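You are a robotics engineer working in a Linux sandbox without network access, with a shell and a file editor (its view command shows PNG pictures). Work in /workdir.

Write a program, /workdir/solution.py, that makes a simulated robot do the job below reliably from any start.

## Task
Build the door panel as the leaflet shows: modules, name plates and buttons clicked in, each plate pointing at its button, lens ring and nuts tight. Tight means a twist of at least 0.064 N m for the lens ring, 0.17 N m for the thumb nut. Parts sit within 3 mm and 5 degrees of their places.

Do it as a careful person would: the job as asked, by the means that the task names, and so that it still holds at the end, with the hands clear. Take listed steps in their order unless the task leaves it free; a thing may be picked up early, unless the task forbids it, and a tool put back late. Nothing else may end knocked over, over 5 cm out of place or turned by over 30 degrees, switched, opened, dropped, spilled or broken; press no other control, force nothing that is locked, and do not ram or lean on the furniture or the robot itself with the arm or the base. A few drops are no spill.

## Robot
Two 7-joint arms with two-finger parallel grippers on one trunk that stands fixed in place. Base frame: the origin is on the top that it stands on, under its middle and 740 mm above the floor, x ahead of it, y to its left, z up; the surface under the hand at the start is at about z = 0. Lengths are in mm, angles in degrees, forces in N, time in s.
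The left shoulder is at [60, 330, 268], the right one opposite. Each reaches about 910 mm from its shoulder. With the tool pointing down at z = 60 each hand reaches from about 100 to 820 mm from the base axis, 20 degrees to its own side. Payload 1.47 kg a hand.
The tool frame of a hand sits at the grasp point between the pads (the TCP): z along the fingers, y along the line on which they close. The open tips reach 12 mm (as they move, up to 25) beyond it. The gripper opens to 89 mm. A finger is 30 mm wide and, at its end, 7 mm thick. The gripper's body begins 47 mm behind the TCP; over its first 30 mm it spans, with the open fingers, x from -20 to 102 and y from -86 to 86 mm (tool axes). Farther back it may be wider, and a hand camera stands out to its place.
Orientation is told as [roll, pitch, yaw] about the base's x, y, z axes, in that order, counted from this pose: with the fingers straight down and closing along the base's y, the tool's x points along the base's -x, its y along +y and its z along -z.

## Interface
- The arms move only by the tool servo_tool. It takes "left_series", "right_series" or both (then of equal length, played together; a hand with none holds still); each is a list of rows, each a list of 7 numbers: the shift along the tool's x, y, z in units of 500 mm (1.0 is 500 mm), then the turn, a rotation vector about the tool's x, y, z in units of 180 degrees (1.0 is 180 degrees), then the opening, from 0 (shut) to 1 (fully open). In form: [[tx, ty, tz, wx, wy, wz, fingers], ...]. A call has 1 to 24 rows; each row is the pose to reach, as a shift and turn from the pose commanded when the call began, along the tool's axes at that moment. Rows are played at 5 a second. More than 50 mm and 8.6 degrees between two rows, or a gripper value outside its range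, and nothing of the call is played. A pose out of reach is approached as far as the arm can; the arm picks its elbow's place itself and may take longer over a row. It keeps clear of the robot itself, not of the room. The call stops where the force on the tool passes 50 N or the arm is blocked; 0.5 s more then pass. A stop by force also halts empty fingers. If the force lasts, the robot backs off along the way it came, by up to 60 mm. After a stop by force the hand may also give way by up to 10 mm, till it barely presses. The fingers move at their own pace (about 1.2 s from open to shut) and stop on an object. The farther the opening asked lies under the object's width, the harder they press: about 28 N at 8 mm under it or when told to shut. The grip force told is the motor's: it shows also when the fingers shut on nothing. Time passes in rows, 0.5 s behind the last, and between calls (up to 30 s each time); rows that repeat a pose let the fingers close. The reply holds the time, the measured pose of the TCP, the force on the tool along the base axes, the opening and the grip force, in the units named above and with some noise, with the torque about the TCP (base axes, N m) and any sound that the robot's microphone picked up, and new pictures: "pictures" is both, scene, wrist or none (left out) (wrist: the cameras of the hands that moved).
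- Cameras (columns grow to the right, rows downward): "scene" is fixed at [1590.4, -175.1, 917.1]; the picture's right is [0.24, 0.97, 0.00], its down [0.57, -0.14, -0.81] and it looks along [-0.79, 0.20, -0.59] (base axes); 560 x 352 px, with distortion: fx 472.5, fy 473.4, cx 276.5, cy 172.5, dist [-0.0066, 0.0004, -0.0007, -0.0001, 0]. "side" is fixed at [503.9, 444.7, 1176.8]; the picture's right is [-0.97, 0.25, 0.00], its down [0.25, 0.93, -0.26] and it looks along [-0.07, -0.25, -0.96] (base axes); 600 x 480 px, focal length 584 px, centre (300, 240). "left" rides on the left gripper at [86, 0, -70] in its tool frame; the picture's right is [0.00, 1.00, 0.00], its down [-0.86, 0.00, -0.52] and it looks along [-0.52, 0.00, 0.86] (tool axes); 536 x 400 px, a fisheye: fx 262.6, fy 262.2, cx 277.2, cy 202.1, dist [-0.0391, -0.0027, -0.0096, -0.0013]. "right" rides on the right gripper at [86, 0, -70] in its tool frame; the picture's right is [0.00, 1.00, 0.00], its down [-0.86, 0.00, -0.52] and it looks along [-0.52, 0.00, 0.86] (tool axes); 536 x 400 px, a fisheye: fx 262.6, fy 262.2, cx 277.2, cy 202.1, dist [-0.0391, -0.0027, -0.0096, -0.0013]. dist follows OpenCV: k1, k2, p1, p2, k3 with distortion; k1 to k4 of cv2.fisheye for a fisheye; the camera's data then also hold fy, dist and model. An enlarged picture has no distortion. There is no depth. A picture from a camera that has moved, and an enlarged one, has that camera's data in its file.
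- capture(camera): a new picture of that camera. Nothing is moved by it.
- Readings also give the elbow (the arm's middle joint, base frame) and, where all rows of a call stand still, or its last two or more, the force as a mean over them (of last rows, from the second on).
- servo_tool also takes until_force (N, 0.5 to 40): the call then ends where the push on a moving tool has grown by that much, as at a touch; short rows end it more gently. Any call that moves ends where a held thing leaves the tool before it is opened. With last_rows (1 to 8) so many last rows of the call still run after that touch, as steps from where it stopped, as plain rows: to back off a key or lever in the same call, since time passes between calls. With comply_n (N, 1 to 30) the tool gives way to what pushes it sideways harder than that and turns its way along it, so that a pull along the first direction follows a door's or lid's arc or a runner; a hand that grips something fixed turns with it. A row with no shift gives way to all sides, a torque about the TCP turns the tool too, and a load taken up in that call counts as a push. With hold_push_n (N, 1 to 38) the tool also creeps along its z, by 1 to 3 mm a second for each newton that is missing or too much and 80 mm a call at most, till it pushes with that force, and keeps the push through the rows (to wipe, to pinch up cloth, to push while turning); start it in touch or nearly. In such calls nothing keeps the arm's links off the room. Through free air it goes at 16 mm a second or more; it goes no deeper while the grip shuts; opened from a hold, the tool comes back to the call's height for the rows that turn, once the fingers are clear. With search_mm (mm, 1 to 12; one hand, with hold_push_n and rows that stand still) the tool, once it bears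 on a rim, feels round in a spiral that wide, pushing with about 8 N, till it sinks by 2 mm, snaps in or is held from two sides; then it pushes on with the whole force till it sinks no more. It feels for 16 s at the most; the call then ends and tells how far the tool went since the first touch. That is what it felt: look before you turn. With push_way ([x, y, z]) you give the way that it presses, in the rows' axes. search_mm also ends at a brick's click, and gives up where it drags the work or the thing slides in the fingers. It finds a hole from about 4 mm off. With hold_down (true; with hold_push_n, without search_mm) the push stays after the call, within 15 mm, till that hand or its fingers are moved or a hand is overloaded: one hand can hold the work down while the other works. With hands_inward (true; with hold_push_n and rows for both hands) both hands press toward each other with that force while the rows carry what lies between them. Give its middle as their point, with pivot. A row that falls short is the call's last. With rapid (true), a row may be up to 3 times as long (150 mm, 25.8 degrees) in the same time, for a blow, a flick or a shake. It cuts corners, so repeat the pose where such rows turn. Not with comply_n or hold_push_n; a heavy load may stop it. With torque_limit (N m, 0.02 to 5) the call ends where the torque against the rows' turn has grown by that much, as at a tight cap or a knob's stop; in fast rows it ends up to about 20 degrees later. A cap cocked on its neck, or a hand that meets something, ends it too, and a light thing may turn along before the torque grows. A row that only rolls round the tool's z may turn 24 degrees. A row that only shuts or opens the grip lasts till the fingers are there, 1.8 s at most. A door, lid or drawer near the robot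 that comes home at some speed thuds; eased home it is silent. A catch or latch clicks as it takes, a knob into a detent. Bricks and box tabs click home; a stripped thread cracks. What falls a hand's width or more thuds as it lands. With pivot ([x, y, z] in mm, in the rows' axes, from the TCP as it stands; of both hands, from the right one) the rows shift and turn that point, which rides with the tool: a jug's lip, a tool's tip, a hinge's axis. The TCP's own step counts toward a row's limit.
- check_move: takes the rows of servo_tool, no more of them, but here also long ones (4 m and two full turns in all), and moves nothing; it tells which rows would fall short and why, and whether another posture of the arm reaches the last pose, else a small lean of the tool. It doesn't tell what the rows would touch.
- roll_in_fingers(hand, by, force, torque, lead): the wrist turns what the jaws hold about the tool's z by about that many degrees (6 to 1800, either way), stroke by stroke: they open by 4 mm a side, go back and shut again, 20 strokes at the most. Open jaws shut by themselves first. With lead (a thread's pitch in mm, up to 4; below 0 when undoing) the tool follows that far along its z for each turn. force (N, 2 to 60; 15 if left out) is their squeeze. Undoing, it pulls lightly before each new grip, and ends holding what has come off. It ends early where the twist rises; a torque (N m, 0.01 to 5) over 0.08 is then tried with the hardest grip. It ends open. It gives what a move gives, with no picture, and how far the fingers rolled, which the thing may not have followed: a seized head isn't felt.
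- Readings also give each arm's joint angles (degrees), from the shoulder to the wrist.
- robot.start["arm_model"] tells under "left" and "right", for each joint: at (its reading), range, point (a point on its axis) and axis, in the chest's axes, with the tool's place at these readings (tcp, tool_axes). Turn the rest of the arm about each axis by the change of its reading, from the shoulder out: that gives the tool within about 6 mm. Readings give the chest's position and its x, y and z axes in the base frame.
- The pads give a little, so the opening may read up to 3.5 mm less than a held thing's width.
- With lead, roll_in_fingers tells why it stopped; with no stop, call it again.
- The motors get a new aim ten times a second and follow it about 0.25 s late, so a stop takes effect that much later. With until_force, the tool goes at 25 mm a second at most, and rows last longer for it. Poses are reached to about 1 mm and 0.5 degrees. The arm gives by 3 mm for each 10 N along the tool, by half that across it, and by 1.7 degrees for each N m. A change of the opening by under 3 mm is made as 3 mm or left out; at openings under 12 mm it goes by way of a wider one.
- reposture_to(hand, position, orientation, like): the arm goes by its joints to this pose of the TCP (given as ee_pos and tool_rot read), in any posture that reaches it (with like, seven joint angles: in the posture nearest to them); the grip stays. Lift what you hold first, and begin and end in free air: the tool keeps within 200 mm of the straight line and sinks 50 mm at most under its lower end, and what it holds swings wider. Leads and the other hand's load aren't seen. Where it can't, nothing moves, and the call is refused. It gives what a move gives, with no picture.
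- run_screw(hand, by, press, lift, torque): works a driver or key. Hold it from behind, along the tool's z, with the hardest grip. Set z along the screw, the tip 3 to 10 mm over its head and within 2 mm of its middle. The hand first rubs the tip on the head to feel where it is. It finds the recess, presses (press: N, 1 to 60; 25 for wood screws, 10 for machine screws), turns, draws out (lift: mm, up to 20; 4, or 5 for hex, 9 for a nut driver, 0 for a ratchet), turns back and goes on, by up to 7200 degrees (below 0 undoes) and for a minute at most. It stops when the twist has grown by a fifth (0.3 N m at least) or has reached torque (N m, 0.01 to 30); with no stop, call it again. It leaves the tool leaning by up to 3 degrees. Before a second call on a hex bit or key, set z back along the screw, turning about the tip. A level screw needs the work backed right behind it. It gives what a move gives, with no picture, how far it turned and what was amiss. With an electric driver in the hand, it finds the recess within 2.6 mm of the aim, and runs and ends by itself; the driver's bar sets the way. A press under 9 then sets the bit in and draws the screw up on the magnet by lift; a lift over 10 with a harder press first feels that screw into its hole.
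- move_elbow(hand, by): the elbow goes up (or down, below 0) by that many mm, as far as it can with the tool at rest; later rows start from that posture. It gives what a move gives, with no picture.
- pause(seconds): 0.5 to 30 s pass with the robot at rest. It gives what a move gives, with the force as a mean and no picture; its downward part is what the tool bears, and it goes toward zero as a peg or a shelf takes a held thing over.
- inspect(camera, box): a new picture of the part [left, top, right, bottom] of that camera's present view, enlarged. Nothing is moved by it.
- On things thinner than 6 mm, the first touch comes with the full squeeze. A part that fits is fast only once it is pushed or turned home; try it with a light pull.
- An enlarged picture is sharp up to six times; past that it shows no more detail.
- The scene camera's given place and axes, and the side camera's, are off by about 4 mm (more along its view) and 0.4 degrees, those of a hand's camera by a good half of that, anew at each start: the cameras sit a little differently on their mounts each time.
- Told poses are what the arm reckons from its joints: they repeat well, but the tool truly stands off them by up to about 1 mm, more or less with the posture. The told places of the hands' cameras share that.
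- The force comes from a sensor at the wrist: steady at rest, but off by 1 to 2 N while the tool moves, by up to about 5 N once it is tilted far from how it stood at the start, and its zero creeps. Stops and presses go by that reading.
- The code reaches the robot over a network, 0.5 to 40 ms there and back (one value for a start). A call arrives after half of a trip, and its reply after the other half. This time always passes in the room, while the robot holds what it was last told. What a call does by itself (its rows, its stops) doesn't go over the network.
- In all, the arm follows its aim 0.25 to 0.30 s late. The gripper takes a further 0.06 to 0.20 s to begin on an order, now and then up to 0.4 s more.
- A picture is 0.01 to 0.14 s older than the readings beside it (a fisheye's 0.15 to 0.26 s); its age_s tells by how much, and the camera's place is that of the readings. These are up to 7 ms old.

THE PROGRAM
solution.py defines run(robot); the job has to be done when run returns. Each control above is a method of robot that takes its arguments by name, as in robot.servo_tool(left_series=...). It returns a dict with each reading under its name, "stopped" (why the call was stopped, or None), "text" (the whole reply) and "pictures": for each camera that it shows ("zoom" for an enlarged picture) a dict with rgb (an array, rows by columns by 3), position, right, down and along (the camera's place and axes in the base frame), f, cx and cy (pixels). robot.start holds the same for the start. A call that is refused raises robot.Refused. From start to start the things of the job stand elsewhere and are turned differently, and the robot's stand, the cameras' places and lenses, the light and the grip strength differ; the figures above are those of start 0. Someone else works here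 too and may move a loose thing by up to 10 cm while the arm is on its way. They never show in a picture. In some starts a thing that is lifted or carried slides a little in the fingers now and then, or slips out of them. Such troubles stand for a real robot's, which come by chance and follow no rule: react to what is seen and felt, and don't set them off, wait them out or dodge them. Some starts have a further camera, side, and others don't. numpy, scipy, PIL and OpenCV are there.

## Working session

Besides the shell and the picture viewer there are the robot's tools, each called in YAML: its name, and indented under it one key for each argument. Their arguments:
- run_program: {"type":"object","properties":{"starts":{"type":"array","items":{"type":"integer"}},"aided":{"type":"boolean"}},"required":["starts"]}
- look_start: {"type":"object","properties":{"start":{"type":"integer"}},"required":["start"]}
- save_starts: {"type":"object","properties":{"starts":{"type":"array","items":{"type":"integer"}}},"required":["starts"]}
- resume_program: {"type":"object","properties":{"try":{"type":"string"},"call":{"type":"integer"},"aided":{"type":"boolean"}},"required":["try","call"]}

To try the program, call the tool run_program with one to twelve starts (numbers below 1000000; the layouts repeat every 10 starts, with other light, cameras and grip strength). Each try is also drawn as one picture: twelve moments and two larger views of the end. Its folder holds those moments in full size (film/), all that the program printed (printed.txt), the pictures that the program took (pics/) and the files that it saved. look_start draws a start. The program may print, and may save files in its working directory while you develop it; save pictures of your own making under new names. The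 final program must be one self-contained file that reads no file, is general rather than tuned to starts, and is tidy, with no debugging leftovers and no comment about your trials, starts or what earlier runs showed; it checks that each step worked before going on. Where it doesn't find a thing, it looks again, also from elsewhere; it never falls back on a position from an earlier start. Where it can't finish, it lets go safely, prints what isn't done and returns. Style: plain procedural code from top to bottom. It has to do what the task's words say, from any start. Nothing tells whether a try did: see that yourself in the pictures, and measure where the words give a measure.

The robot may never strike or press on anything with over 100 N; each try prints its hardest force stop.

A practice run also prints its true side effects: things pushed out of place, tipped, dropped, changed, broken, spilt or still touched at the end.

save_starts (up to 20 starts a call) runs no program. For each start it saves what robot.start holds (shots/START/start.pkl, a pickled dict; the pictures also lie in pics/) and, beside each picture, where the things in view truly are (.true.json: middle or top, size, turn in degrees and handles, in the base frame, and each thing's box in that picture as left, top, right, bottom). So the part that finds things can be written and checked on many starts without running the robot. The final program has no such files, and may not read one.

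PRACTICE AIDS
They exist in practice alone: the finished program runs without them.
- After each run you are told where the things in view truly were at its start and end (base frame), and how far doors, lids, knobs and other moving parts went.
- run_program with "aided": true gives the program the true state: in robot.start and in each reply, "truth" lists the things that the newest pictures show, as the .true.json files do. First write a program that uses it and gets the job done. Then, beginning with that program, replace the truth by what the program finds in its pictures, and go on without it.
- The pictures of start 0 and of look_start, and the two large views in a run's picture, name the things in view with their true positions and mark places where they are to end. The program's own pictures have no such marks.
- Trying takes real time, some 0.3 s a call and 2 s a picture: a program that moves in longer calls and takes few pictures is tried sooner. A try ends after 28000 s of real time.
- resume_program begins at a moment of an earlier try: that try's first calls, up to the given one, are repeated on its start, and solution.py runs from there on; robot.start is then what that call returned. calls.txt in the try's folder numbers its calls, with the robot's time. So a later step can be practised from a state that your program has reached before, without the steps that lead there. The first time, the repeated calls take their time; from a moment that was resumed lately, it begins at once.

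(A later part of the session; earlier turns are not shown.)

```bash
cd /workdir && cat src/d_arm.py src/e_room.py src/f_move.py
```

```text
# ---------------------------------------------------------------- the arms

HANDS = ("left", "right")
OTHER = {"left": "right", "right": "left"}
MIRROR = {"left": -1, "right": 1}
ARM = {}


def learn_arm(hand, start):
    model = start["arm_model"][hand]
    chest = pose_of_axes(*start["chest axes"], start["chest position"])
    points = apply(chest, model["point"])
    ARM[hand] = dict(at=np.array(model["at"]), range=np.array(model["range"]), points=points, shoulder=points[1],
                     axes=unit(np.array(model["axis"]) @ chest[:3, :3].T),
                     tcp=chest @ pose_of_axes(*model["tool_axes"], model["tcp"]))


def forward(hand, joints):
    """The joints' points and axes and the tool's pose, for each row of joint angles."""
    arm = ARM[hand]
    steps = pose(arm["points"], arm["axes"] * (joints - arm["at"])[..., None]) @ pose(-arm["points"])
    for k in range(1, 7):
        steps[:, k] = steps[:, k - 1] @ steps[:, k]
    points, axes = ((steps[..., :3, :3] @ arm[key][..., None])[..., 0] for key in ("points", "axes"))
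    return points + steps[..., :3, 3], axes, steps[:, 6] @ arm["tcp"]


def solve(hand, poses, joints, free, rounds):
    """Joint angles for the tool poses, from the given ones on, and how far they miss."""
    for _ in range(rounds):
        points, axes, T = forward(hand, joints)
        error = np.c_[poses[:, :3, 3] - T[:, :3, 3], 300 * np.radians(turn_of(poses @ inverse(T)))]
        J = np.concatenate([np.cross(axes, T[:, None, :3, 3] - points), 300 * axes], 2) * free[:, None]
        step = np.degrees(J @ np.linalg.solve(np.swapaxes(J, 1, 2) @ J + 50 * np.eye(6), error[..., None]))[..., 0]
        joints = joints + step / np.maximum(np.abs(step).max(1, keepdims=True) / 30, 1)
    return joints, length(error)


def polar(hand, T):
    """A tool pose as bearing, distance and height from the shoulder, and its lean and facing there."""
    out = T[..., :3, 3] - ARM[hand]["shoulder"] * (1, 1, 0)
    local = spin(-heading(out)) @ T
    lean = turn_onto(-UP, local[..., :3, 2])
    facing = heading((pose(turn=-lean) @ local)[..., :3, 0])
    return np.stack([heading(out), length(out[..., :2]), out[..., 2], lean[..., 0], lean[..., 1], facing], -1)


def from_polar(hand, p):
    p = np.asarray(p, float)
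    shift, lean = p[..., [1, 0, 2]] * (1, 0, 1), p[..., 3:6] * (1, 1, 0)
    foot = pose(ARM[hand]["shoulder"] * (1, 1, 0))
    return foot @ spin(p[..., 0]) @ pose(shift, lean) @ spin(p[..., 5] + 180) @ DOWN


def posture(hand, poses):
    """The joint angles with the elbow straight up for each tool pose, and how far they miss."""
    p = polar(hand, poses)
    joints = np.tile(vec(0, 15, 0, 110, 0, 55, 0), (len(poses), 1))
    joints[:, 0], joints[:, 6] = MIRROR[hand] * p[:, 0], -MIRROR[hand] * p[:, 5]
    return solve(hand, poses, joints, vec(1, 1, 0, 1, 1, 1, 1), 12)


def arm_balls(hand, joints):
    """Balls that fill the arm, from its column to the wrist: centres and radii."""
    points, axes, T = forward(hand, joints)
    shoulder, top, elbow, wrist, flange = (points[:, k] for k in (1, 2, 3, 5, 6))
    side, hinge, nod = (MIRROR[hand] * axes[:, k] for k in (1, 3, 5))
    upper, fore, z = unit(top - shoulder), MIRROR[hand] * axes[:, 4], T[:, :3, 2]
    knee = wrist - fore * np.sum(fore * (wrist - elbow), 1, keepdims=True)
    links = ((shoulder - 220 * UP, shoulder - 90 * UP, 52), (shoulder - 25 * side, shoulder + 65 * side, 56),
             (shoulder + 70 * side + 50 * upper, shoulder + 20 * side + 150 * upper, 52),
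             (shoulder + 180 * upper, top - 30 * upper, 50), (elbow + 20 * hinge, elbow - 60 * hinge, 50),
             (0.4 * elbow + 0.6 * knee - 50 * hinge + 50 * fore, knee + 130 * fore, 46),
             (knee + 170 * fore, wrist - 60 * fore, 42), (wrist - 45 * nod, wrist + 45 * nod, 42),
             (flange - 110 * z, flange + 60 * z, 44))
    shares = np.linspace(0, 1, 4)
    return (np.stack([a + (b - a) * s for a, b, _ in links for s in shares], 1),
            np.repeat([radius for *_, radius in links], len(shares)))


# ---------------------------------------------------------------- what stands where
# A thing has a name, a kind, a shape and a pose. While a hand holds it, "hand" names that hand
# and "hold" is the tool's pose in the thing's frame.

THINGS = []


def add_thing(name, kind, T):
    THINGS.append(dict(name=name, kind=kind, form=SHAPES[kind], pose=T, hand=None, hold=None, done=False))
    return THINGS[-1]


def things_of(*kinds):
    return [thing for thing in THINGS if thing["kind"] in kinds]


def resting(*but):
    """The things that no hand holds, without the given ones."""
    return [thing for thing in THINGS if not thing["hand"] and not any(thing is other for other in but)]


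def held(hand):
    return next((thing for thing in THINGS if thing["hand"] == hand), None)


def centre(thing):
    return apply(thing["pose"], thing["form"]["middle"])


def clearance(form, poses, things, far=25.0):
    """The least distance of a shape from the things in each of its poses, up to far."""
    room = np.full(len(poses), far)
    for thing in things:
        other, relative = thing["form"], inverse(thing["pose"]) @ poses
        spread = apply(relative, form["corners"]) - other["middle"]
        outside = np.maximum(spread.min(1), -spread.max(1)) - other["size"] / 2
        near = np.flatnonzero((outside.max(1) < room) & (room > -3))
        if len(near):
            inward = distance(other["solids"], apply(relative[near], form["points"])).min(1)
            outward = distance(form["solids"], apply(inverse(relative[near]), other["points"])).min(1)
            room[near] = np.minimum(room[near], np.minimum(inward, outward))
    return room


def arm_ease(hand, joints, miss):
    """How much room the arm has in each posture: to its joints' limits, to itself and to tall things."""
    low, high = ARM[hand]["range"].T
    ease = np.minimum(joints - low, high - joints).min(1) - 5
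    ease = np.minimum(ease, joints[:, 3] - 38)
    balls, radii = arm_balls(hand, joints)
    apart = length(balls[:, :12, None] - balls[:, None, 24:]) - radii[:12, None] - radii[24:]
    ease = np.minimum(ease, apart.min((1, 2)) - 10)
    for thing in things_of("leaflet", "trunk", "table", "panel"):
        if not thing["hand"]:
            room = distance(thing["form"]["solids"], apply(inverse(thing["pose"]), balls[:, 4:])) - radii[4:]
            ease = np.minimum(ease, room.min(1) - (1 if thing["kind"] == "leaflet" else 8))
    return np.where(miss < 1, ease, -100)


def strain(joints, ease):
    """A cost for postures with little room left or with the wrist rolled far."""
    return np.maximum(12 - ease, 0) / 6 + np.maximum(np.abs(joints[:, 6]) - 110, 0) / 25


# ---------------------------------------------------------------- moving and taking pictures

STATE = {}
OPENING = {}
LENS = {}
FULL_GAP = 88.8
PARKED = {"left": (65, 380, 380, 0, 0, 0), "right": (8, 290, 430, 0, 0, 0)}


def order(control, **arguments):
    try:
        reply = getattr(STATE["robot"], control)(**arguments)
    except STATE["robot"].Refused as refusal:
        raise Trouble(f"{control} was refused: {refusal}")
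    STATE.update(reply)
    return reply


def tool(hand):
    turn = Rotation.from_euler("xyz", STATE[hand + "_tool_rot"], degrees=True).as_rotvec()
    return pose(STATE[hand + "_ee_pos"], np.degrees(turn)) @ DOWN


def gap(hand):
    return STATE[hand + "_finger_gap"]


def joints_of(hand):
    return np.array([STATE[hand + "_joint angles"]])


def series(hand, poses):
    steps = inverse(tool(hand)) @ np.array(poses)
    fingers = np.full(len(steps), np.clip(OPENING[hand] / FULL_GAP, 0, 1))
    return {hand + "_series": np.c_[steps[:, :3, 3] / 500, turn_of(steps) / 180, fingers].tolist()}


def play(hand, poses, **options):
    """Plays tool poses as rows of one call, and keeps track of what the hand holds."""
    reply = order("servo_tool", **series(hand, poses), **options)
    thing = held(hand)
    if thing:
        thing["pose"] = tool(hand) @ inverse(thing["hold"])
        if gap(hand) < thing["width"] - min(5, thing["width"] / 2):
            thing.update(hand=None, lost=True)
            raise Trouble(f"the {thing['name']} slipped out of the fingers")
    return reply


def set_fingers(hand, opening):
    OPENING[hand] = opening
    return play(hand, [tool(hand)])


def follow(hand, poses):
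    """Goes through poses in free air."""
    poses = list(poses)
    for _ in range(len(poses) // 22 + 4):
        stop = play(hand, poses[:22])["stopped"]
        if stop and "left the tool" not in stop:
            raise Trouble(f"the {hand} hand was {stop}")
        apart = [length(T[:3, 3] - tool(hand)[:3, 3]) + 5 * length(turn_of(T @ inverse(tool(hand)))) for T in poses[:22]]
        poses = poses[np.argmin(apart) if stop else 22:]
        if not poses:
            return
    raise Trouble(f"the {hand} hand keeps stopping")


def line(A, B, step):
    """Poses on the straight way from A to B."""
    shift, turn = B[:3, 3] - A[:3, 3], turn_of(B @ inverse(A))
    count = int(max(length(shift) / step, length(turn) / 7)) + 1
    return [pose(shift * k / count) @ turned_about(A, A[:3, 3], turn * k / count) for k in range(1, count + 1)]


def glide(hand, T, step=30):
    follow(hand, line(tool(hand), T, step) + [T])


def settle(hand, T):
    """Takes up what is left between the tool and its aim."""
    for _ in range(3):
        if length(tool(hand)[:3, 3] - T[:3, 3]) < 0.3 and length(turn_of(T @ inverse(tool(hand)))) < 0.2:
            break
        glide(hand, T)


def touch(hand, T, force, step=5):
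    """Goes straight toward T, and tells whether the tool met something on the way."""
    for _ in range(3):
        stop = play(hand, line(tool(hand), T, step)[:24], until_force=force)["stopped"]
        if not stop or "left the tool" not in stop:
            break
    return bool(stop)


def reposture(hand, T):
    """Takes the arm by its joints to this tool pose, with the elbow straight up."""
    angles = Rotation.from_matrix((T @ DOWN)[:3, :3]).as_euler("xyz", degrees=True)
    order("reposture_to", hand=hand, position=T[:3, 3].tolist(), orientation=angles.tolist(),
          like=posture(hand, T[None])[0][0].tolist())


def elbow_up(hand):
    joints, miss = posture(hand, tool(hand)[None])
    change = np.abs(joints - joints_of(hand))[0]
    if change[2] > 15 and change[6] < 120 and arm_ease(hand, joints, miss)[0] > -3:
        reposture(hand, tool(hand))


def swing(hand, stops, fine):
    """Tool poses through polar stops, in steps that servo_tool takes, each cut into so many parts."""
    poses = []
    for a, b in zip(stops, stops[1:]):
        probe = from_polar(hand, np.linspace(a, b, 9))
        shifts, turns = length(np.diff(probe[:, :3, 3], axis=0)), length(turn_of(probe[1:] @ inverse(probe[:-1])))
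        count = int(8 * max(shifts.max() / 44, turns.max() / 7.5)) + 1
        poses += list(from_polar(hand, np.linspace(a, b, count * fine + 1)[1:]))
    return np.array(poses)


def hand_room(hand, poses, but=()):
    """The room around the hand and what it holds, in each pose."""
    thing, things = held(hand), resting(*but)
    narrow = round(thing["width"] if thing else min(gap(hand), OPENING[hand]))
    room = clearance(hand_shape(narrow, max(narrow, round(OPENING[hand]), round(gap(hand)))), poses, things)
    return np.minimum(room, clearance(thing["form"], poses @ inverse(thing["hold"]), things)) if thing else room


def route(hand, target):
    """The rows of a free way to the target, as low as will do, or None."""
    a, b = polar(hand, tool(hand)), polar(hand, target)
    a[5] += 360 * round((-MIRROR[hand] * joints_of(hand)[0, 6] - a[5]) / 360)
    ways = [[a, b]]
    for rise, pull in product((0, 30, 70, 130, 210, 300), (0, 0.8)):
        ups = [p + (0, 0, max(a[2], b[2]) + rise - p[2], 0, 0, 0) for p in (a, b)]
        for up, p in zip(ups, (a, b)):
            up[1] += np.clip(np.clip(p[1], 330, 560) - p[1], *(pull * (up[2] - p[2]) * vec(-1, 1)))
        ways.append([a, *ups, b])
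    margin = min(12, *hand_room(hand, np.array([tool(hand), target]))) - 1.5
    least = min(0, arm_ease(hand, joints_of(hand), np.zeros(1))[0]) - 3
    for stops in ways:
        if hand_room(hand, swing(hand, stops, 3)).min() < margin:
            continue
        poses, steps = swing(hand, stops, 1), [(joints_of(hand), np.zeros(1))]
        for T in poses:
            steps.append(solve(hand, T[None], steps[-1][0], np.ones(7), 4))
        if arm_ease(hand, *map(np.concatenate, zip(*steps))).min() >= least and in_reach(hand, poses):
            return list(poses)
    return None


def in_reach(hand, poses):
    some = np.unique(np.linspace(0, len(poses) - 1, 24).round().astype(int))
    return "every row is in reach" in order("check_move", **series(hand, poses[some]))["text"]


def travel(hand, target, opening=None, alone=True):
    """Goes to the target, clear of everything; tells whether there was a way."""
    if alone:
        park(OTHER[hand])
    elbow_up(hand)
    before = OPENING[hand]
    OPENING[hand] = before if opening is None else opening
    poses = route(hand, target)
    if poses is None:
        OPENING[hand] = before
        return False
    follow(hand, poses + [target] * 2)
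    return True


def go(hand, target, opening=None, alone=True):
    if not travel(hand, target, opening, alone):
        raise Trouble(f"the {hand} hand finds no free way")


def park(hand):
    target = from_polar(hand, PARKED[hand])
    if length(tool(hand)[:3, 3] - target[:3, 3]) > 30:
        go(hand, target, alone=False)


def photo(hand, points, border=0):
    """An enlarged picture of these points from the hand's camera."""
    lens, local = LENS[hand], apply(inverse(tool(hand) @ MOUNT[hand]), points)
    off = np.radians(angle_between(local, UP))
    bent = off * np.polyval([*lens["dist"][::-1], 1], off ** 2)
    size = np.array(lens["rgb"].shape[1::-1]) - 1
    pixels = np.clip((lens["cx"], lens["cy"]) + lens["f"] * bent[:, None] * unit(local[:, :2]), 0, size)
    half = int(np.clip(np.ptp(pixels, axis=0).max() / 2 + lens["f"] * border / length(local).mean(), 40, 150))
    u, v = np.clip((pixels.min(0) + pixels.max(0)) / 2, half, size - half).astype(int).tolist()
    picture = order("inspect", camera=hand, box=[u - half, v - half, u + half, v + half])["pictures"]["zoom"]
    return make_view(picture, hand, tool(hand), gap(hand))


def begin(robot):
    STATE.update(robot.start, robot=robot)
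    THINGS.clear()
    add_thing("table", "table", pose())
    add_thing("trunk", "trunk", pose())
    for hand in HANDS:
        learn_arm(hand, robot.start)
        add_thing(hand + " arm", "column", pose(ARM[hand]["shoulder"] * (1, 1, 0)))
        LENS[hand], OPENING[hand] = robot.start["pictures"][hand], FULL_GAP
        MOUNT[hand] = inverse(tool(hand)) @ pose_of_axes(*(LENS[hand][k] for k in ("right", "down", "along", "position")))
```

```bash
cd /workdir && cat src/g_find.py src/g_look.py src/h_scene.py
```

```text
# ---------------------------------------------------------------- searching a plane
# The views are laid onto planes at several heights. Edges that really lie at a height fall
# together there, and a shape is sought by summing them along its own edges.

CELL, LEVEL = 1.5, 4.0
AROUND = np.array(list(product((-1, 0, 1), repeat=3)))


def cells(low, high):
    xs, ys = np.meshgrid(*(np.arange(a, b, CELL) for a, b in zip(low, high)))
    return np.dstack([xs, ys, 0 * xs])


def shown_cells(view, points, others):
    coarse = points[::6, ::6]
    shown = seen(view, coarse.reshape(-1, 3), others).reshape(coarse.shape[:2])
    shown = np.kron(ndimage.binary_erosion(shown, border_value=1), np.ones((6, 6), int))
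    return shown[:points.shape[0], :points.shape[1]]


def edge_maps(views, plane, grid, others=()):
    """A function that gives, for a height and one of 8 directions, how well the views show such edges."""
    @lru_cache(maxsize=None)
    def field(level):
        total, count = np.zeros(grid.shape[:2], np.complex64), np.full(grid.shape[:2], 0.4, np.float32)
        points = apply(plane, grid + level * LEVEL * UP)
        for view in views:
            shown = shown_cells(view, points, others)
            for window in ndimage.find_objects(shown):
                image = sample(view["colour"], project(view, points[window]))
                slope = (cv2.Sobel(image, cv2.CV_32F, 1, 0) + 1j * cv2.Sobel(image, cv2.CV_32F, 0, 1)) / 8
                doubled = np.sum(slope ** 2, 2)
                strength = np.sqrt(np.abs(doubled)) + 1e-3
                total[window] += shown[window] * doubled / strength / (
                    cv2.dilate(strength, np.ones((5, 5))) + 1 + 2 * view["grain"])
                count[window] += shown[window]
        return total / count

    @lru_cache(maxsize=None)
    def layer(level, direction):
        return (-120 * np.real(field(level) * np.exp(-1j * np.pi / 4 * direction))).astype(np.int16)

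    return layer


def top_edges(form, T, count):
    """Some of the edge samples that show from above, with rare directions favoured: points, directions."""
    above = apply(inverse(T), T[:3, 3] + 1e5 * UP)
    edges = facing_edges(form["edges"], above, 0.5)
    edges = edges[~hidden(form["solids"], edges[:, :3], above, 0.5)]
    directions = np.round(heading(edges[:, 3:6] @ T[:3, :3].T) / 22.5).astype(int) % 8
    shares = np.cumsum(edges[:, 14] / np.bincount(directions)[directions] ** 0.5)
    chosen = np.searchsorted(shares, (np.arange(count) + 0.5) / count * shares[-1])
    return apply(T, edges[chosen, :3]), directions[chosen].tolist()


def search(form, starts, layer, grid, filled=None):
    """The likeliest places of a shape, each a shift of one of its start poses, with their scores.

    filled tells how likely something lies in each cell: it should under the shape, and not around it.
    """
    height, width = grid.shape[:2]
    best, which = np.full((height, width), -9999, np.int16), np.zeros((height, width), int)
    filled = None if filled is None else (200 * filled).astype(np.int16)
    for k, T in enumerate(starts):
        points, directions = top_edges(form, T, 80)
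        maps = [layer(round(z / LEVEL), direction) for z, direction in zip(points[:, 2], directions)]
        if filled is not None:
            signs = AROUND[(np.abs(AROUND @ T[2, :3]) < 0.6) & AROUND.any(1)][:8]
            probes = [signs * (form["size"] / 2 + margin) for margin in (-4, 12)]
            points = np.r_[points, apply(T, form["middle"] + np.concatenate(probes))]
            maps += [filled] * len(signs) + [-filled // 2] * len(signs)
        total = np.zeros_like(best)
        for image, (x, y) in zip(maps, np.round(points[:, :2] / CELL).astype(int).tolist()):
            total[max(0, -y):max(0, height - y), max(0, -x):max(0, width - x)] += image[
                max(0, y):max(0, height + y), max(0, x):max(0, width + x)]
        which[total > best] = k
        best = np.maximum(best, total)
    peaks = np.argwhere((best == ndimage.maximum_filter(best, int(form["size"].min() / CELL) | 1)) & (best > 1200))
    peaks = sorted(map(tuple, peaks), key=lambda cell: -best[cell])
    return [(pose(grid[cell]) @ starts[which[cell]], best[cell] / 9600) for cell in peaks[:150]]


def lying(form, up, yaw, height):
    """The shape with this direction up, its middle over the origin and its foot at this height."""
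    T = spin(yaw) @ pose(turn=turn_onto(vec(*up), UP))
    return pose(-apply(T, form["middle"]) * (1, 1, 0) + (height - apply(T, form["corners"])[:, 2].min()) * UP) @ T


def ways_to_lie(kind, up, heights):
    form, period = SHAPES[kind], PERIOD[kind] if abs(up[2]) == 1 else 360
    count = max(1, round(period * length(form["size"][:2]) / 500))
    return [lying(form, up, period * k / count, height) for k in range(count) for height in heights]


# ---------------------------------------------------------------- looking

TALL = ("leaflet", "trunk", "column")
SIGHT = unit(vec(-0.23, 0, 1))
SURVEY = {"left": ((230, 450), (310, 320), (400, 210), (500, 100), (330, -60), (220, 50), (90, 130), (140, 230)),
          "right": ((440, 20), (610, -10), (720, -130), (800, -250), (670, -400), (560, -290), (450, -170), (290, -190))}
BEARINGS = {"left": (-68, 65), "right": (8, 60)}


def gaze(hand, origin, point, facing):
    """The tool pose that puts the camera at the origin and shows the point clear of the fingers."""
    T = spin(np.asarray(facing) + 180) @ DOWN
    return pose(origin, turn_onto(apply(T, SIGHT), point - origin)) @ T @ pose(-MOUNT[hand][:3, 3])


def overview(hand, spot, height=470):
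    """A wide view of a spot on the table from high above, or None if there is no way there."""
    point, shoulder = vec(*spot, 0), ARM[hand]["shoulder"] * (1, 1, 0)
    bearing = np.clip(heading(point - shoulder), *BEARINGS[hand])
    origin = shoulder + apply(spin(bearing), (np.clip(length(point - shoulder), 340, 620), 0, height))
    if travel(hand, gaze(hand, origin, point, bearing), FULL_GAP):
        return photo(hand, [point], 0.47 * length(point - origin))
    return None


def survey():
    return [view for view in (overview(hand, spot) for hand in HANDS for spot in SURVEY[hand]) if view]


def in_sight(hand, points):
    """Whether the hand's camera has a near and free view of the points from above, as it stands."""
    E = tool(hand) @ MOUNT[hand]
    slopes = apply(inverse(E), points)
    slopes = slopes[:, :2] / np.maximum(slopes[:, 2:], 1)
    free = not any(hidden(thing["form"]["solids"], apply(inverse(thing["pose"]), points),
                          apply(inverse(thing["pose"]), E[:3, 3]), 0).any() for thing in things_of(*TALL))
    return (free and np.all((slopes > (-0.7, -0.05)) & (slopes < 0.7)) and length(points - E[:3, 3]).max() < 340
            and angle_between(E[:3, 3] - points, UP).max() < 42)


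def come_to_see(hand, point, far, facing, earlier=(), opening=FULL_GAP):
    """Brings the camera that far from a point, facing about that way, and not where earlier ones stood."""
    ways = np.array([apply(spin(a) @ pose(turn=(0, slant, 0)), UP) for slant in (14, 28, 42) for a in range(0, 360, 30)])
    ways, turns = np.tile(ways, (12, 1)), np.repeat(np.arange(-180, 180, 30), len(ways))
    origins = point + far * apply(spin(facing), ways)
    poses = gaze(hand, origins, point, facing + turns)
    joints, miss = posture(hand, poses)
    ease = arm_ease(hand, joints, miss)
    cost = np.abs(turns) / 50 + angle_between(poses[:, :3, 2], -UP) / 20 + strain(joints, ease)
    if len(earlier):
        cost += np.maximum(26 - angle_between(origins[:, None] - point, np.array(earlier) - point).min(1), 0) / 3
    for thing in things_of(*TALL):
        back = inverse(thing["pose"])
        cost += 10 * hidden(thing["form"]["solids"], apply(back, origins), apply(back, point), -10)
    poses = poses[[k for k in np.argsort(cost)[:60] if ease[k] > 0]]
    return any(travel(hand, T, opening) for T in poses[hand_room(hand, poses) > 15][:6])


# ---------------------------------------------------------------- finding the things

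def raised_points(views):
    """Points well above the table, from features that two views share."""
    sift, matcher = cv2.SIFT_create(1200, contrastThreshold=0.02), cv2.BFMatcher()
    features, points = [], [np.zeros((0, 3))]
    for view in views:
        keys, codes = sift.detectAndCompute(cv2.cvtColor(view["rgb"], cv2.COLOR_RGB2GRAY), None)
        if len(keys) > 10:
            rays = np.c_[(cv2.KeyPoint_convert(keys) - view["centre"]) / view["f"], np.ones(len(keys))]
            features.append((eye(view)[:3, 3], unit(rays @ eye(view)[:3, :3].T), codes))
    for (a, rays_a, codes_a), (b, rays_b, codes_b) in combinations(features, 2):
        if 50 < length(a - b) < 350:
            pairs = np.array([(m.queryIdx, m.trainIdx) for m, second in matcher.knnMatch(codes_a, codes_b, 2)
                              if m.distance < 0.8 * second.distance], int).reshape(-1, 2)
            u, v = rays_a[pairs[:, 0]], rays_b[pairs[:, 1]]
            across = np.cross(u, v)
            far = np.sum(np.cross(b - a, v) * across, 1) / (length(across) ** 2 + 1e-9)
            met = a + far[:, None] * u
            points.append(met[(np.abs(unit(across) @ (b - a)) < 4) & (far > 120) & (met[:, 2] > 45) & (met[:, 2] < 330)])
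    return np.concatenate(points)


def main_plane(points):
    """A frame on the plane that holds most of the points, and how many it holds."""
    a, b, c = points[np.random.default_rng(0).integers(len(points), size=(3, 1500))]
    normals = unit(np.cross(b - a, c - a))
    near = (np.abs(normals @ points.T - np.sum(normals * a, 1)[:, None]) < 4) & (length(normals) > 0.5)[:, None]
    chosen = points[near[np.argmax(near.sum(1))]]
    middle = np.median(chosen, 0)
    normal = np.linalg.svd(chosen - chosen.mean(0), full_matrices=False)[2][2]
    normal = normal * np.sign(normal[2])
    return pose(middle + normal * (normal @ (chosen.mean(0) - middle)), turn_onto(UP, normal)), len(chosen)


def find_leaflet(views):
    """The pose of the leaflet's stand, or None."""
    form, points = SHAPES["leaflet"], raised_points(views)
    plane, count = main_plane(points) if len(points) > 30 else (None, 0)
    if count < 30:
        return None
    grid = cells((-400, -400), (400, 400))
    found = search(form, spin(np.arange(360)) @ pose((0, -150, 0)), edge_maps(views, plane, grid), grid)
    return fit(form, plane @ found[0][0], views, (4, 4, 4, 1.5, 1.5, 1.5), (6, 4, 3, 2, 2)) if found else None


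def find_panel(views):
    """The pose of the panel's chassis on its mat, or None."""
    form, grid, others = SHAPES["panel"], cells((100, -400), (800, 400)), things_of("leaflet")
    found = search(form, ways_to_lie("panel", UP, [MAT_TOP]), edge_maps(views, pose(), grid, others), grid)
    slack = (5, 5, 0.1, 0.05, 0.05, 2)
    fits = [fit(SHAPES["station"], T, views, slack, (12, 9, 6, 4, 3, 2), others) for T, _ in found[:3]]
    scores = [edge_score(SHAPES["station"], T, views, others, 2.5) for T in fits]
    return fits[np.argmax(scores)] if max(scores, default=0) > 0.35 else None


def panel():
    return things_of("panel")[0]


def screens(*but):
    """The things that can hide a part from a camera."""
    return [thing for thing in resting(*but) if thing["kind"] not in ("table", "mat")]


def mat_rim(points):
    """How far points in the panel's frame lie outside the mat, seen from above."""
    return np.max(np.abs(points[..., :2] - SHAPES["mat"]["middle"][:2]) - SHAPES["mat"]["size"][:2] / 2, -1)


def clutter(views, grid, others):
    """How unlike the bare mat or table (0 to 1) each cell of a grid in the panel's frame looks."""
    rim = mat_rim(grid)
    points, maps = apply(panel()["pose"], grid - MAT_TOP * (rim > 0)[..., None] * UP), []
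    for view in views:
        shown = (shown_cells(view, points, others) > 0) & (np.abs(rim) > 4)
        image = np.log(cv2.GaussianBlur(sample(view["rgb"], project(view, points)).astype(np.float32), (0, 0), 1) + 8)
        image = np.dstack([150 * image.mean(2), 500 * np.diff(image, axis=2)])
        for ground in (shown & (rim < 0), shown & (rim > 0)):
            image[ground] -= np.median(image[ground], 0) if ground.any() else 0
        image = image * shown[..., None] + 128
        coarse = np.pad(np.clip(image[::3, ::3], 0, 255).astype(np.uint8), ((1, 1), (1, 1), (0, 0)), constant_values=128)
        image -= cv2.resize(cv2.medianBlur(coarse, 27)[1:-1, 1:-1], image.shape[1::-1])
        image[..., 0] = np.maximum(image[..., 0], 0.4 * image[..., 0])  # shadows count less
        maps.append(np.where(shown, length(image), np.inf))
    count = np.isfinite(maps).sum(0)
    typical = np.take_along_axis(np.sort(maps, 0), count[None] // 2, 0)[0]
    return np.where(count > 0, np.clip(typical / np.where(rim < 0, 15, 36) - 0.6, 0, 1), 0.3)


def footprints(things, grid, margin):
    """The cells of a grid in the panel's frame that lie under the things, or within a margin of them."""
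    covered = np.zeros(grid.shape[:2], np.uint8)
    for thing in things:
        for body in thing["form"]["solids"]:
            corners = apply(inverse(panel()["pose"]) @ thing["pose"], body["corners"]) - grid[0, 0]
            cv2.fillConvexPoly(covered, cv2.convexHull(np.round(corners[:, :2] / CELL).astype(np.int32)), 1)
    return cv2.distanceTransform(1 - covered, cv2.DIST_L2, 5) * CELL <= margin


def blobs(filled, grid, least):
    """The cells of each patch of clutter that no known thing explains and that has this area at least."""
    patches = cv2.morphologyEx((filled > 0.5).astype(np.uint8), cv2.MORPH_CLOSE, np.ones((7, 7)))
    labels, count = ndimage.label(ndimage.binary_opening(patches & ~footprints(screens(), grid, 5), np.ones((4, 4))))
    found = (grid[labels == k + 1] for k in range(count))
    return [blob for blob in found if len(blob) * CELL ** 2 >= least]


def propped(form, T):
    """The pose tilted as if the shape lay across the mat's rim."""
    points = apply(T, form["corners"])
    ground = MAT_TOP * (mat_rim(apply(inverse(panel()["pose"]), points)) < 0)
    foot = vec(*points.mean(0)[:2], points[:, 2].min())
    x, y, height = np.linalg.lstsq(np.c_[(points - foot)[:, :2], np.ones(len(points))], ground, rcond=None)[0]
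    return lifted(turned_about(T, foot, turn_onto(UP, vec(-x, -y, 1))), height - foot[2])


def levelled(kind, T):
    """The pose made exactly level if the part lies nearly so, wholly on the mat or wholly off it."""
    form = SHAPES[kind]
    up = min((apply(T, way) - T[:3, 3] for way in RESTS[kind]), key=lambda way: angle_between(way, UP))
    level = turned_about(T, apply(T, form["middle"]), turn_onto(up, UP))
    points = apply(level, form["corners"])
    on_mat = mat_rim(apply(inverse(panel()["pose"]), points)) < 0
    level = lifted(level, MAT_TOP * on_mat.any() - points[:, 2].min())
    shift = length(points - apply(T, form["corners"])).max() + length(apply(level, form["corners"]) - points).max()
    return level if on_mat.all() == on_mat.any() and shift < 3 else T


def name_of(kind, T, views):
    """What a part is called: name plates differ by colour."""
    if kind != "plate":
        return kind
    points = apply(T, SHAPES[kind]["middle"]) + 2.5 * AROUND
    red, green, blue = np.median(np.concatenate([sample(v["rgb"], project(v, points)) for v in views]), 0) + 1.0
    return ("green" if green > 1.25 * red else "yellow" if red > 1.7 * blue else "white") + " plate"


def hands_by_distance(point):
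    return sorted(HANDS, key=lambda hand: length(point - ARM[hand]["shoulder"]))


def bearing_of(hand, point):
    return heading(point - ARM[hand]["shoulder"])


def from_new_side(points, origin, views):
    """Whether a camera at the origin sees the points from another side than the views do."""
    middle = points.mean(0)
    return all(angle_between(origin - middle, eye(view)[:3, 3] - points).min() > 13 for view in views)


def sharp_views(points, views):
    """The views that show the points large and unhidden, each from another side."""
    middle, span, sharp = points.mean(0), length(np.ptp(points, axis=0)), []
    for view in views[::-1]:
        scale = view["f"] / max(apply(inverse(eye(view)), middle)[2], 50)
        if (scale > min(2.6, 230 / span) and from_new_side(points, eye(view)[:3, 3], sharp)
                and seen(view, points, screens()).mean() > 0.7):
            sharp.append(view)
    return sharp


def study(spots, views):
    """Adds views until each spot, a cloud of points, shows sharply from two sides."""
    for points in spots:
        middle, span = points.mean(0), length(np.ptp(points, axis=0))
        for hand in np.repeat(hands_by_distance(middle), 2).tolist():
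            sharp = sharp_views(points, views)
            earlier = [eye(view)[:3, 3] + point - middle for view in sharp for point in points[::4]]
            if len(sharp) >= 2 or not come_to_see(hand, middle, max(200, span), bearing_of(hand, middle), earlier):
                continue
            for other in spots:
                sharp = sharp_views(other, views)
                if other is points or (len(sharp) < 2 and in_sight(hand, other)
                                       and from_new_side(other, (tool(hand) @ MOUNT[hand])[:3, 3], sharp)):
                    views.append(photo(hand, other, 35))


def merit_of(form, T, views, others):
    """How well a resting part's pose explains the views, beyond what chance would give."""
    chance = np.mean([edge_score(form, pose(shift) @ T, views, others) for shift in ((2, 2, 0), (2, -2, 0))])
    support = min(clearance(form, T[None], [ground])[0] for ground in things_of("table", "mat"))
    return (edge_score(form, T, views, others) - 0.5 * chance) * (0.95 + 0.05 * T[2, 2]) - 0.04 * max(abs(support) - 1, 0)


def fits_in(kind, views, layer, grid, filled):
    """The likeliest poses of a kind of part on a grid, one or more for each way to lie, with their merit."""
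    form, others = SHAPES[kind], screens()
    for up in RESTS[kind]:
        peaks = [T for T, _ in search(form, ways_to_lie(kind, up, (-MAT_TOP, 0)), layer, grid, filled)[:30]]
        peaks = panel()["pose"] @ np.reshape(peaks, (-1, 4, 4))
        for T in peaks[clearance(form, peaks, others) > -3][:1]:
            starts = [T, turned_about(T, apply(T, form["middle"]), 180 * UP)][:1 + (PERIOD[kind] == 360)]
            starts += [S for S in (propped(form, S) for S in starts) if np.abs(S - T)[2].max() > 0.02]
            for start in starts:
                S = fit(form, start, views, (3, 3, 3, 8, 8, 8), (3, 2, 1.5, 1, 0.7, 0.5), others)
                yield merit_of(form, S, views, others), name_of(kind, S, views), levelled(kind, S)


def find_parts(names, wide, low, high):
    """Looks for the named parts in a region of the panel's frame and adds them; returns the names left."""
    names, views, grid = list(names), [], cells(low, high)
    for (group, area), least in product(((LARGE, 700), (SMALL, 130)), (0.5, 0.42, 0.3)):
        kinds, options = sorted({name.split()[-1] for name in names} & set(group)), []
        if not kinds:
            continue
        filled = clutter(wide, grid, screens())
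        patches = sorted(blobs(filled, grid, area), key=lambda blob: blob[:, 0].mean())
        spots = [apply(panel()["pose"], blob[::len(blob) // 30 + 1] + 8 * UP) for blob in patches]
        study(spots, views)
        for blob, points in zip(patches, spots):
            sharp, window = sharp_views(points, views)[:3], cells(blob.min(0)[:2] - 20, blob.max(0)[:2] + 20)
            layer = edge_maps(sharp, panel()["pose"], window, screens())
            inside = sample(filled.astype(np.float32), (window - grid[0, 0])[..., :2] / CELL)
            for kind in kinds:
                if sharp and SHAPES[kind]["size"].max() < 1.5 * length(np.ptp(blob, axis=0)) + 10:
                    options += fits_in(kind, sharp, layer, window, inside)
        for merit, name, T in sorted(options, key=lambda option: -option[0]):
            kind = name.split()[-1]
            if merit > least and name in names and clearance(SHAPES[kind], T[None], screens())[0] > -3:
                add_thing(name, kind, T)["merit"] = merit
                names.remove(name)
    return names


def calibrate(hand, views):
    """Corrects the mount of a hand's camera from views of the panel with the hand turned different ways."""
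    for x, turn in ((-60, -80), (-90, 0), (90, 0), (60, 80)):
        point = apply(panel()["pose"], (x, 0, PANEL_TOP))
        if come_to_see(hand, point, 250, bearing_of(hand, point) + turn):
            views.append(photo(hand, [point], 120))
    own, slack = [view for view in views if view["hand"] == hand], (3, 3, 0.1, 0.05, 0.05, 0.5)
    T = fit(SHAPES["station"], panel()["pose"], own, slack, (5, 4, 3, 2, 1.5), things_of("leaflet"), hand)
    return fit(SHAPES["panel"], T, own, slack, (1.5, 1, 0.7, 0.5, 0.5), things_of("leaflet"), hand)
```

```bash
cd /workdir && cat dev.py x/dbg.py x/e14.py t19.py mock.py build.sh; ls runs
```

```text
import glob,pickle,cv2,numpy as np
from mont import mont
def lib(*names):
    g={'__name__':'sol'}
    for f in sorted(glob.glob('src/*.py')):
        if not names or f[4] in names: exec(compile(open(f).read(),f,'exec'),g)
    return type('L',(),{k:(staticmethod(v) if callable(v) else v) for k,v in g.items() if not k.startswith('__')}),g
def old_views(L,run):
    from ds import load
    V=[]
    for d in load(run):
        T=np.eye(4); T[:3,3],T[:3,:3]=d['pose']
        v=L.make_view(d,d['hand'],T,d['gap']); v['tag']=d['tag']; v['m0']=L.inverse(T)@L.pose_of_axes(*(d[k] for k in('right','down','along','position'))); V.append(v)
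    for h in('left','right'):
        M=[v['m0'] for v in V if v['hand']==h]
        if M:
            T=np.mean(M,0); T[:3,:3]=L.Rotation.from_matrix(T[:3,:3]).as_matrix(); L.MOUNT[h]=T
    return V
def draw(L,view,items,s=1.0,gamma=0.75,crop=None):
    im=(255*(view['rgb'][:,:,::-1]/255.)**gamma).astype(np.uint8); im=cv2.resize(im,None,fx=s,fy=s,interpolation=cv2.INTER_CUBIC)
    allp=[]
    for form,T in items:
        e=L.visible_edges(form,T,view)
        if not len(e): continue
        for u in (L.project(view,L.apply(T,e[:,:3]))+.5)*s-.5: cv2.circle(im,(int(u[0]*16),int(u[1]*16)),16,(0,0,255),-1,cv2.LINE_AA,4); allp.append(u)
    if crop and allp:
        c=(np.min(allp,0)+np.max(allp,0))/2; im=cv2.getRectSubPix(im,(crop,crop),tuple(map(float,c)))
    return im
def show(L,T): return f"{T[:3,3].round(2)} yaw {L.heading(T[:3,0]):.2f} tilt {L.angle_between(T[:3,2],L.UP):.2f}"
def pic_views(L,g,start,run='017'):
    import json
    d=glob.glob(f'runs/{run}_start{start}')[0]; V=[]
    S=pickle.load(open(f'shots/{start%10}/start.pkl','rb'))
    class R: pass
    R.start=S; g['begin'](R)
    for k,f in enumerate(sorted(glob.glob(d+'/pics/*_zoom.json'))[:16]):
        p=json.load(open(f)); p['rgb']=cv2.imread(f[:-4]+'png')[:,:,::-1].copy(); h='left' if k<8 else 'right'
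        E=L.pose_of_axes(*(p[k] for k in('right','down','along','position')))
        V.append(L.make_view(p,h,E@L.inverse(L.MOUNT[h]),88.8))
    return V
def layout(start):
    import json
    return json.load(open('layouts.json'))[start%10]
KIND={'side':'rail','end':'block','camera':'camera','speaker':'speaker','reader':'reader','lens':'ring','white':'white plate','yellow':'yellow plate','green':'green plate','call':'button','thumb':'nut'}
NAMES=['camera','speaker','reader','block','block','rail','rail','ring','yellow plate','green plate','white plate','nut','nut','button','button','button']
def compare(L,things,s,full=False):
    row=[]
    for th in things:
        name,kind,T=th['name'],th['kind'],th['pose']
        if name not in NAMES: continue
        m=L.apply(T,L.SHAPES[kind]['middle'])
        near=min([x for x in layout(s) if KIND[x['name'].split()[0]]==name],key=lambda x:L.length(m-x['centre'])); d=L.length(m-near['centre'])
        tilt=L.angle_between(T[:3,2],L.UP); dy=L.wrap(L.heading(T[:3,0])-near['yaw']); per=L.PERIOD[kind]; dy=(dy+per/2)%per-per/2 if per else 0
        bad=d>3 or abs(tilt-near['tilt'])>6 or (abs(dy)>4 and near['tilt']<45)
        row.append(f"{name[:3]}:{th.get('merit',0):.2f}"+(f"[{'!!' if bad else ''}d{(m-near['centre']).round(1)} tilt{tilt:.0f}/{near['tilt']} dy{dy:.0f}]" if bad or full else ''))
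    return ' '.join(row)
def run_views(L,g,d,start):
    S=pickle.load(open(f'shots/{start%10}/start.pkl','rb'))
    class R: pass
    R.start=S; g['begin'](R); V=[]
    th,M=pickle.load(open(d+'/things.pkl','rb')); L.MOUNT.update(M)
    for p in pickle.load(open(d+'/shots.pkl','rb')):
        p['rgb']=cv2.imdecode(p['rgb'],1); T=np.eye(4); T[:3,3],T[:3,:3]=p['pose']
        v=L.make_view(p,p['hand'],T,p['gap']); v.update(tag=p['tag'],time=p['time'],joints=p['joints'],things=p['things']); V.append(v)
    return V,[dict(name=n,kind=k,pose=T) for n,k,T in th]


# ================= development only
import pickle, time
SHOTS = []
T0 = time.time()
_make_view = make_view
def make_view(picture, hand, T, g):
    v = _make_view(picture, hand, T, g)
    import inspect as _i
    tag = "<".join(f.function for f in _i.stack()[2:5])
    SHOTS.append(dict(picture, rgb=cv2.imencode('.png', picture['rgb'])[1], tag=tag, hand=hand, pose=(T[:3, 3], T[:3, :3]), gap=g, mount=MOUNT[hand].copy(), joints=STATE[hand + "_joint angles"],
                      time=STATE["time"], things=[(t["name"], t["kind"], t["pose"].copy(), t["hand"]) for t in THINGS]))
    v["index"] = len(SHOTS) - 1
    return v
def dump():
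    pickle.dump(SHOTS, open('shots.pkl', 'wb'))
    pickle.dump(([(t["name"], t["kind"], t["pose"]) for t in THINGS], MOUNT), open('things.pkl', 'wb'))
np.set_printoptions(suppress=True, linewidth=200)
_order = order
def order(control, **arguments):
    r = _order(control, **arguments)
    if "leant" in r["text"]: print("!! LEANT", control, extra(r), STATE["left_joint angles"], STATE["right_joint angles"])
    return r
def extra(r): return " | ".join(l for l in r["text"].split("\n") if l and not l.startswith(("left_", "right_", "time", "chest", "left joints", "right joints")))
def st(h, tag=""):
    r = STATE
    print(f"{tag} t={r['time']} real={time.time()-T0:.0f} p={r[h+'_ee_pos']} rpy={r[h+'_tool_rot']} F={r[h+'_wrist_force']} T={r[h+'_ft_torque']} gap={r[h+'_finger_gap']} q={r[h+'_joint angles']}", extra(r))
def show(T): return f"{T[:3,3].round(2)} yaw {heading(T[:3,0]):.2f} tilt {angle_between(T[:3,2],UP):.2f}"

_in_reach = in_reach
def in_reach(hand, poses):
    ok = _in_reach(hand, poses)
    if not ok:
        q = joints_of(hand)
        for T in poses: q = solve(hand, T[None], q, np.ones(7), 4)[0]
        t = STATE["text"]; print("   refused:", hand, len(poses), t[t.find("(row"):][:85].replace("\n", " "), joints_of(hand)[0].round(), q[0].round(), polar(hand, poses[-1]).round())
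    return ok

NAMES=['camera','speaker','reader','block','block','rail','rail','ring','yellow plate','green plate','white plate','nut','nut','button','button','button']
def run(robot):
  try:
    begin(robot)
    for h in HANDS:
        glide(h, lifted(tool(h), 400 - tool(h)[2, 3]))
    for h in HANDS:
        reposture(h, from_polar(h, PARKED[h]))
    V = survey()
    T = find_leaflet(V); add_thing("leaflet", "leaflet", T)
    P = find_panel(V); add_thing("panel", "panel", P); add_thing("mat", "mat", P)
    M0 = dict(MOUNT)
    for h in HANDS[::-1]:
        Q = calibrate(h, V); D = inverse(M0[h]) @ MOUNT[h]; print(h, show(Q), D[:3,3].round(2), turn_of(D).round(2))
        panel()["pose"] = Q
    left = find_parts(NAMES, V, (-590, -245), (590, 300))
    print("missing", left, "views", len(V), "t", STATE["time"], "real", round(time.time() - T0), " ".join(f"{t['name'][:3]}:{t['merit']:.2f}" for t in THINGS if "merit" in t))
  finally:
    dump()
from dev import *
np.set_printoptions(suppress=True,linewidth=200)
L,g=lib(); V,th=run_views(L,g,'runs/018_start31',31)
print(compare(L,th,31,True)); print(L.ARM['left']['range'].tolist())
P=[t for t in th if t['kind']=='panel'][0]['pose']
for v in V[24:]:
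    E=L.eye(v); ray=E[:3,:3]@np.r_[(268-v['centre'])/v['f'],1]; p=E[:3,3]-ray*(E[2,3]-16)/ray[2]
    print(v['hand'][0],L.apply(L.inverse(P),p)[:2].round().astype(int),f"{v['f']/L.length(p-E[:3,3]):.1f}",end=' | ')
import pickle,numpy as np
class Mock:
    class Refused(Exception): pass
    def __init__(s,g,start):
        s.g=g; s.start=pickle.load(open(f'shots/{start}/start.pkl','rb')); s.q={h:np.array([s.start[h+'_joint angles']]) for h in('left','right')}
        s.gap={h:88.8 for h in s.q}; s.t=0; s.calls=0; s.width={h:0 for h in s.q}; s.minease=99
    def T(s,h): return s.g['forward'](h,s.q[h])[2][0]
    def reply(s,text='',stopped=None,**k):
        g=s.g; r=dict(time=round(s.t,1),text=text,stopped=stopped,pictures={}); s.calls+=1
        for h in s.q:
            T=s.T(h); r[h+'_ee_pos']=T[:3,3].round(1).tolist(); r[h+'_tool_rot']=g['Rotation'].from_matrix((T@g['DOWN'])[:3,:3]).as_euler('xyz',degrees=True).round(1).tolist()
            r[h+'_joint angles']=s.q[h][0].round(1).tolist(); r[h+'_finger_gap']=s.gap[h]; r[h+'_wrist_force']=[0,0,0]; r[h+'_ft_torque']=[0,0,0]; r[h+'_grasp_force']=0
        r.update(k); return r
    def servo_tool(s,left_series=None,right_series=None,**o):
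        g=s.g
        for h,rows in(('left',left_series),('right',right_series)):
            if not rows: continue
            assert 1<=len(rows)<=24,len(rows)
            T0=s.T(h); last=np.eye(4)
            for r in np.array(rows):
                D=g['pose'](r[:3]*500,r[3:6]*180); E=g['inverse'](last)@D; last=D; w=g['turn_of'](E)
                assert np.linalg.norm(E[:3,3])<=50 and (np.linalg.norm(w)<=8.6 or (np.linalg.norm(w[:2])<.5 and abs(w[2])<=24.01)),(E,w)
                s.q[h],m=g['solve'](h,(T0@D)[None],s.q[h],np.ones(7),6); s.gap[h]=max(r[6]*88.8,s.width[h]); s.t+=.2
                e=g['arm_ease'](h,s.q[h],m)[0]
                if e<-8: print('   MOCK ease',h,round(e),s.q[h].round())
        s.t+=.5
        return s.reply()
    def check_move(s,**k): return s.reply('every row is in reach')
    def move_elbow(s,**k): return s.reply()
    def pause(s,**k): return s.reply()
    def reposture_to(s,hand,position,orientation,like): s.q[hand]=np.array([like]); s.t+=2; return s.reply()
    def inspect(s,camera,box):
        assert 0<=box[0]<box[2]<=536 and 0<=box[1]<box[3]<=400,box
        L=s.start['pictures'][camera]; f=L['f']; a=(np.array(box,float).reshape(2,2)-(L['cx'],L['cy']))/f; a=np.tan(a); F=536/(a[1]-a[0]).mean()
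        return s.reply(pictures={'zoom':dict(rgb=np.zeros((536,536,3),np.uint8),f=F,cx=-a[0,0]*F,cy=-a[0,1]*F)})
def load():
    g={'__name__':'sol'}; exec(compile(open('solution.py').read(),'solution.py','exec'),g); return g
if __name__=='__main__':
    import sys
    g=load(); m=Mock(g,int(sys.argv[1])); g['run'](m); print(m.t,m.calls)
#!/bin/bash
# ./build.sh            -> final solution.py
# ./build.sh x/foo.py   -> src + experiment file (its run() overrides)
cat src/*.py "$@" > solution.py
002_start1
003_start1
004_start1
005_start5
006_start5
007_start1
008_start1
009_start21
009_start25
010_start1
011_start1
012_start1
013_start1
014_start1
015_start9
016_start9
017_start30
017_start31
017_start32
017_start33
017_start34
017_start35
017_start36
017_start37
017_start38
017_start39
018_start31
019_start31
```

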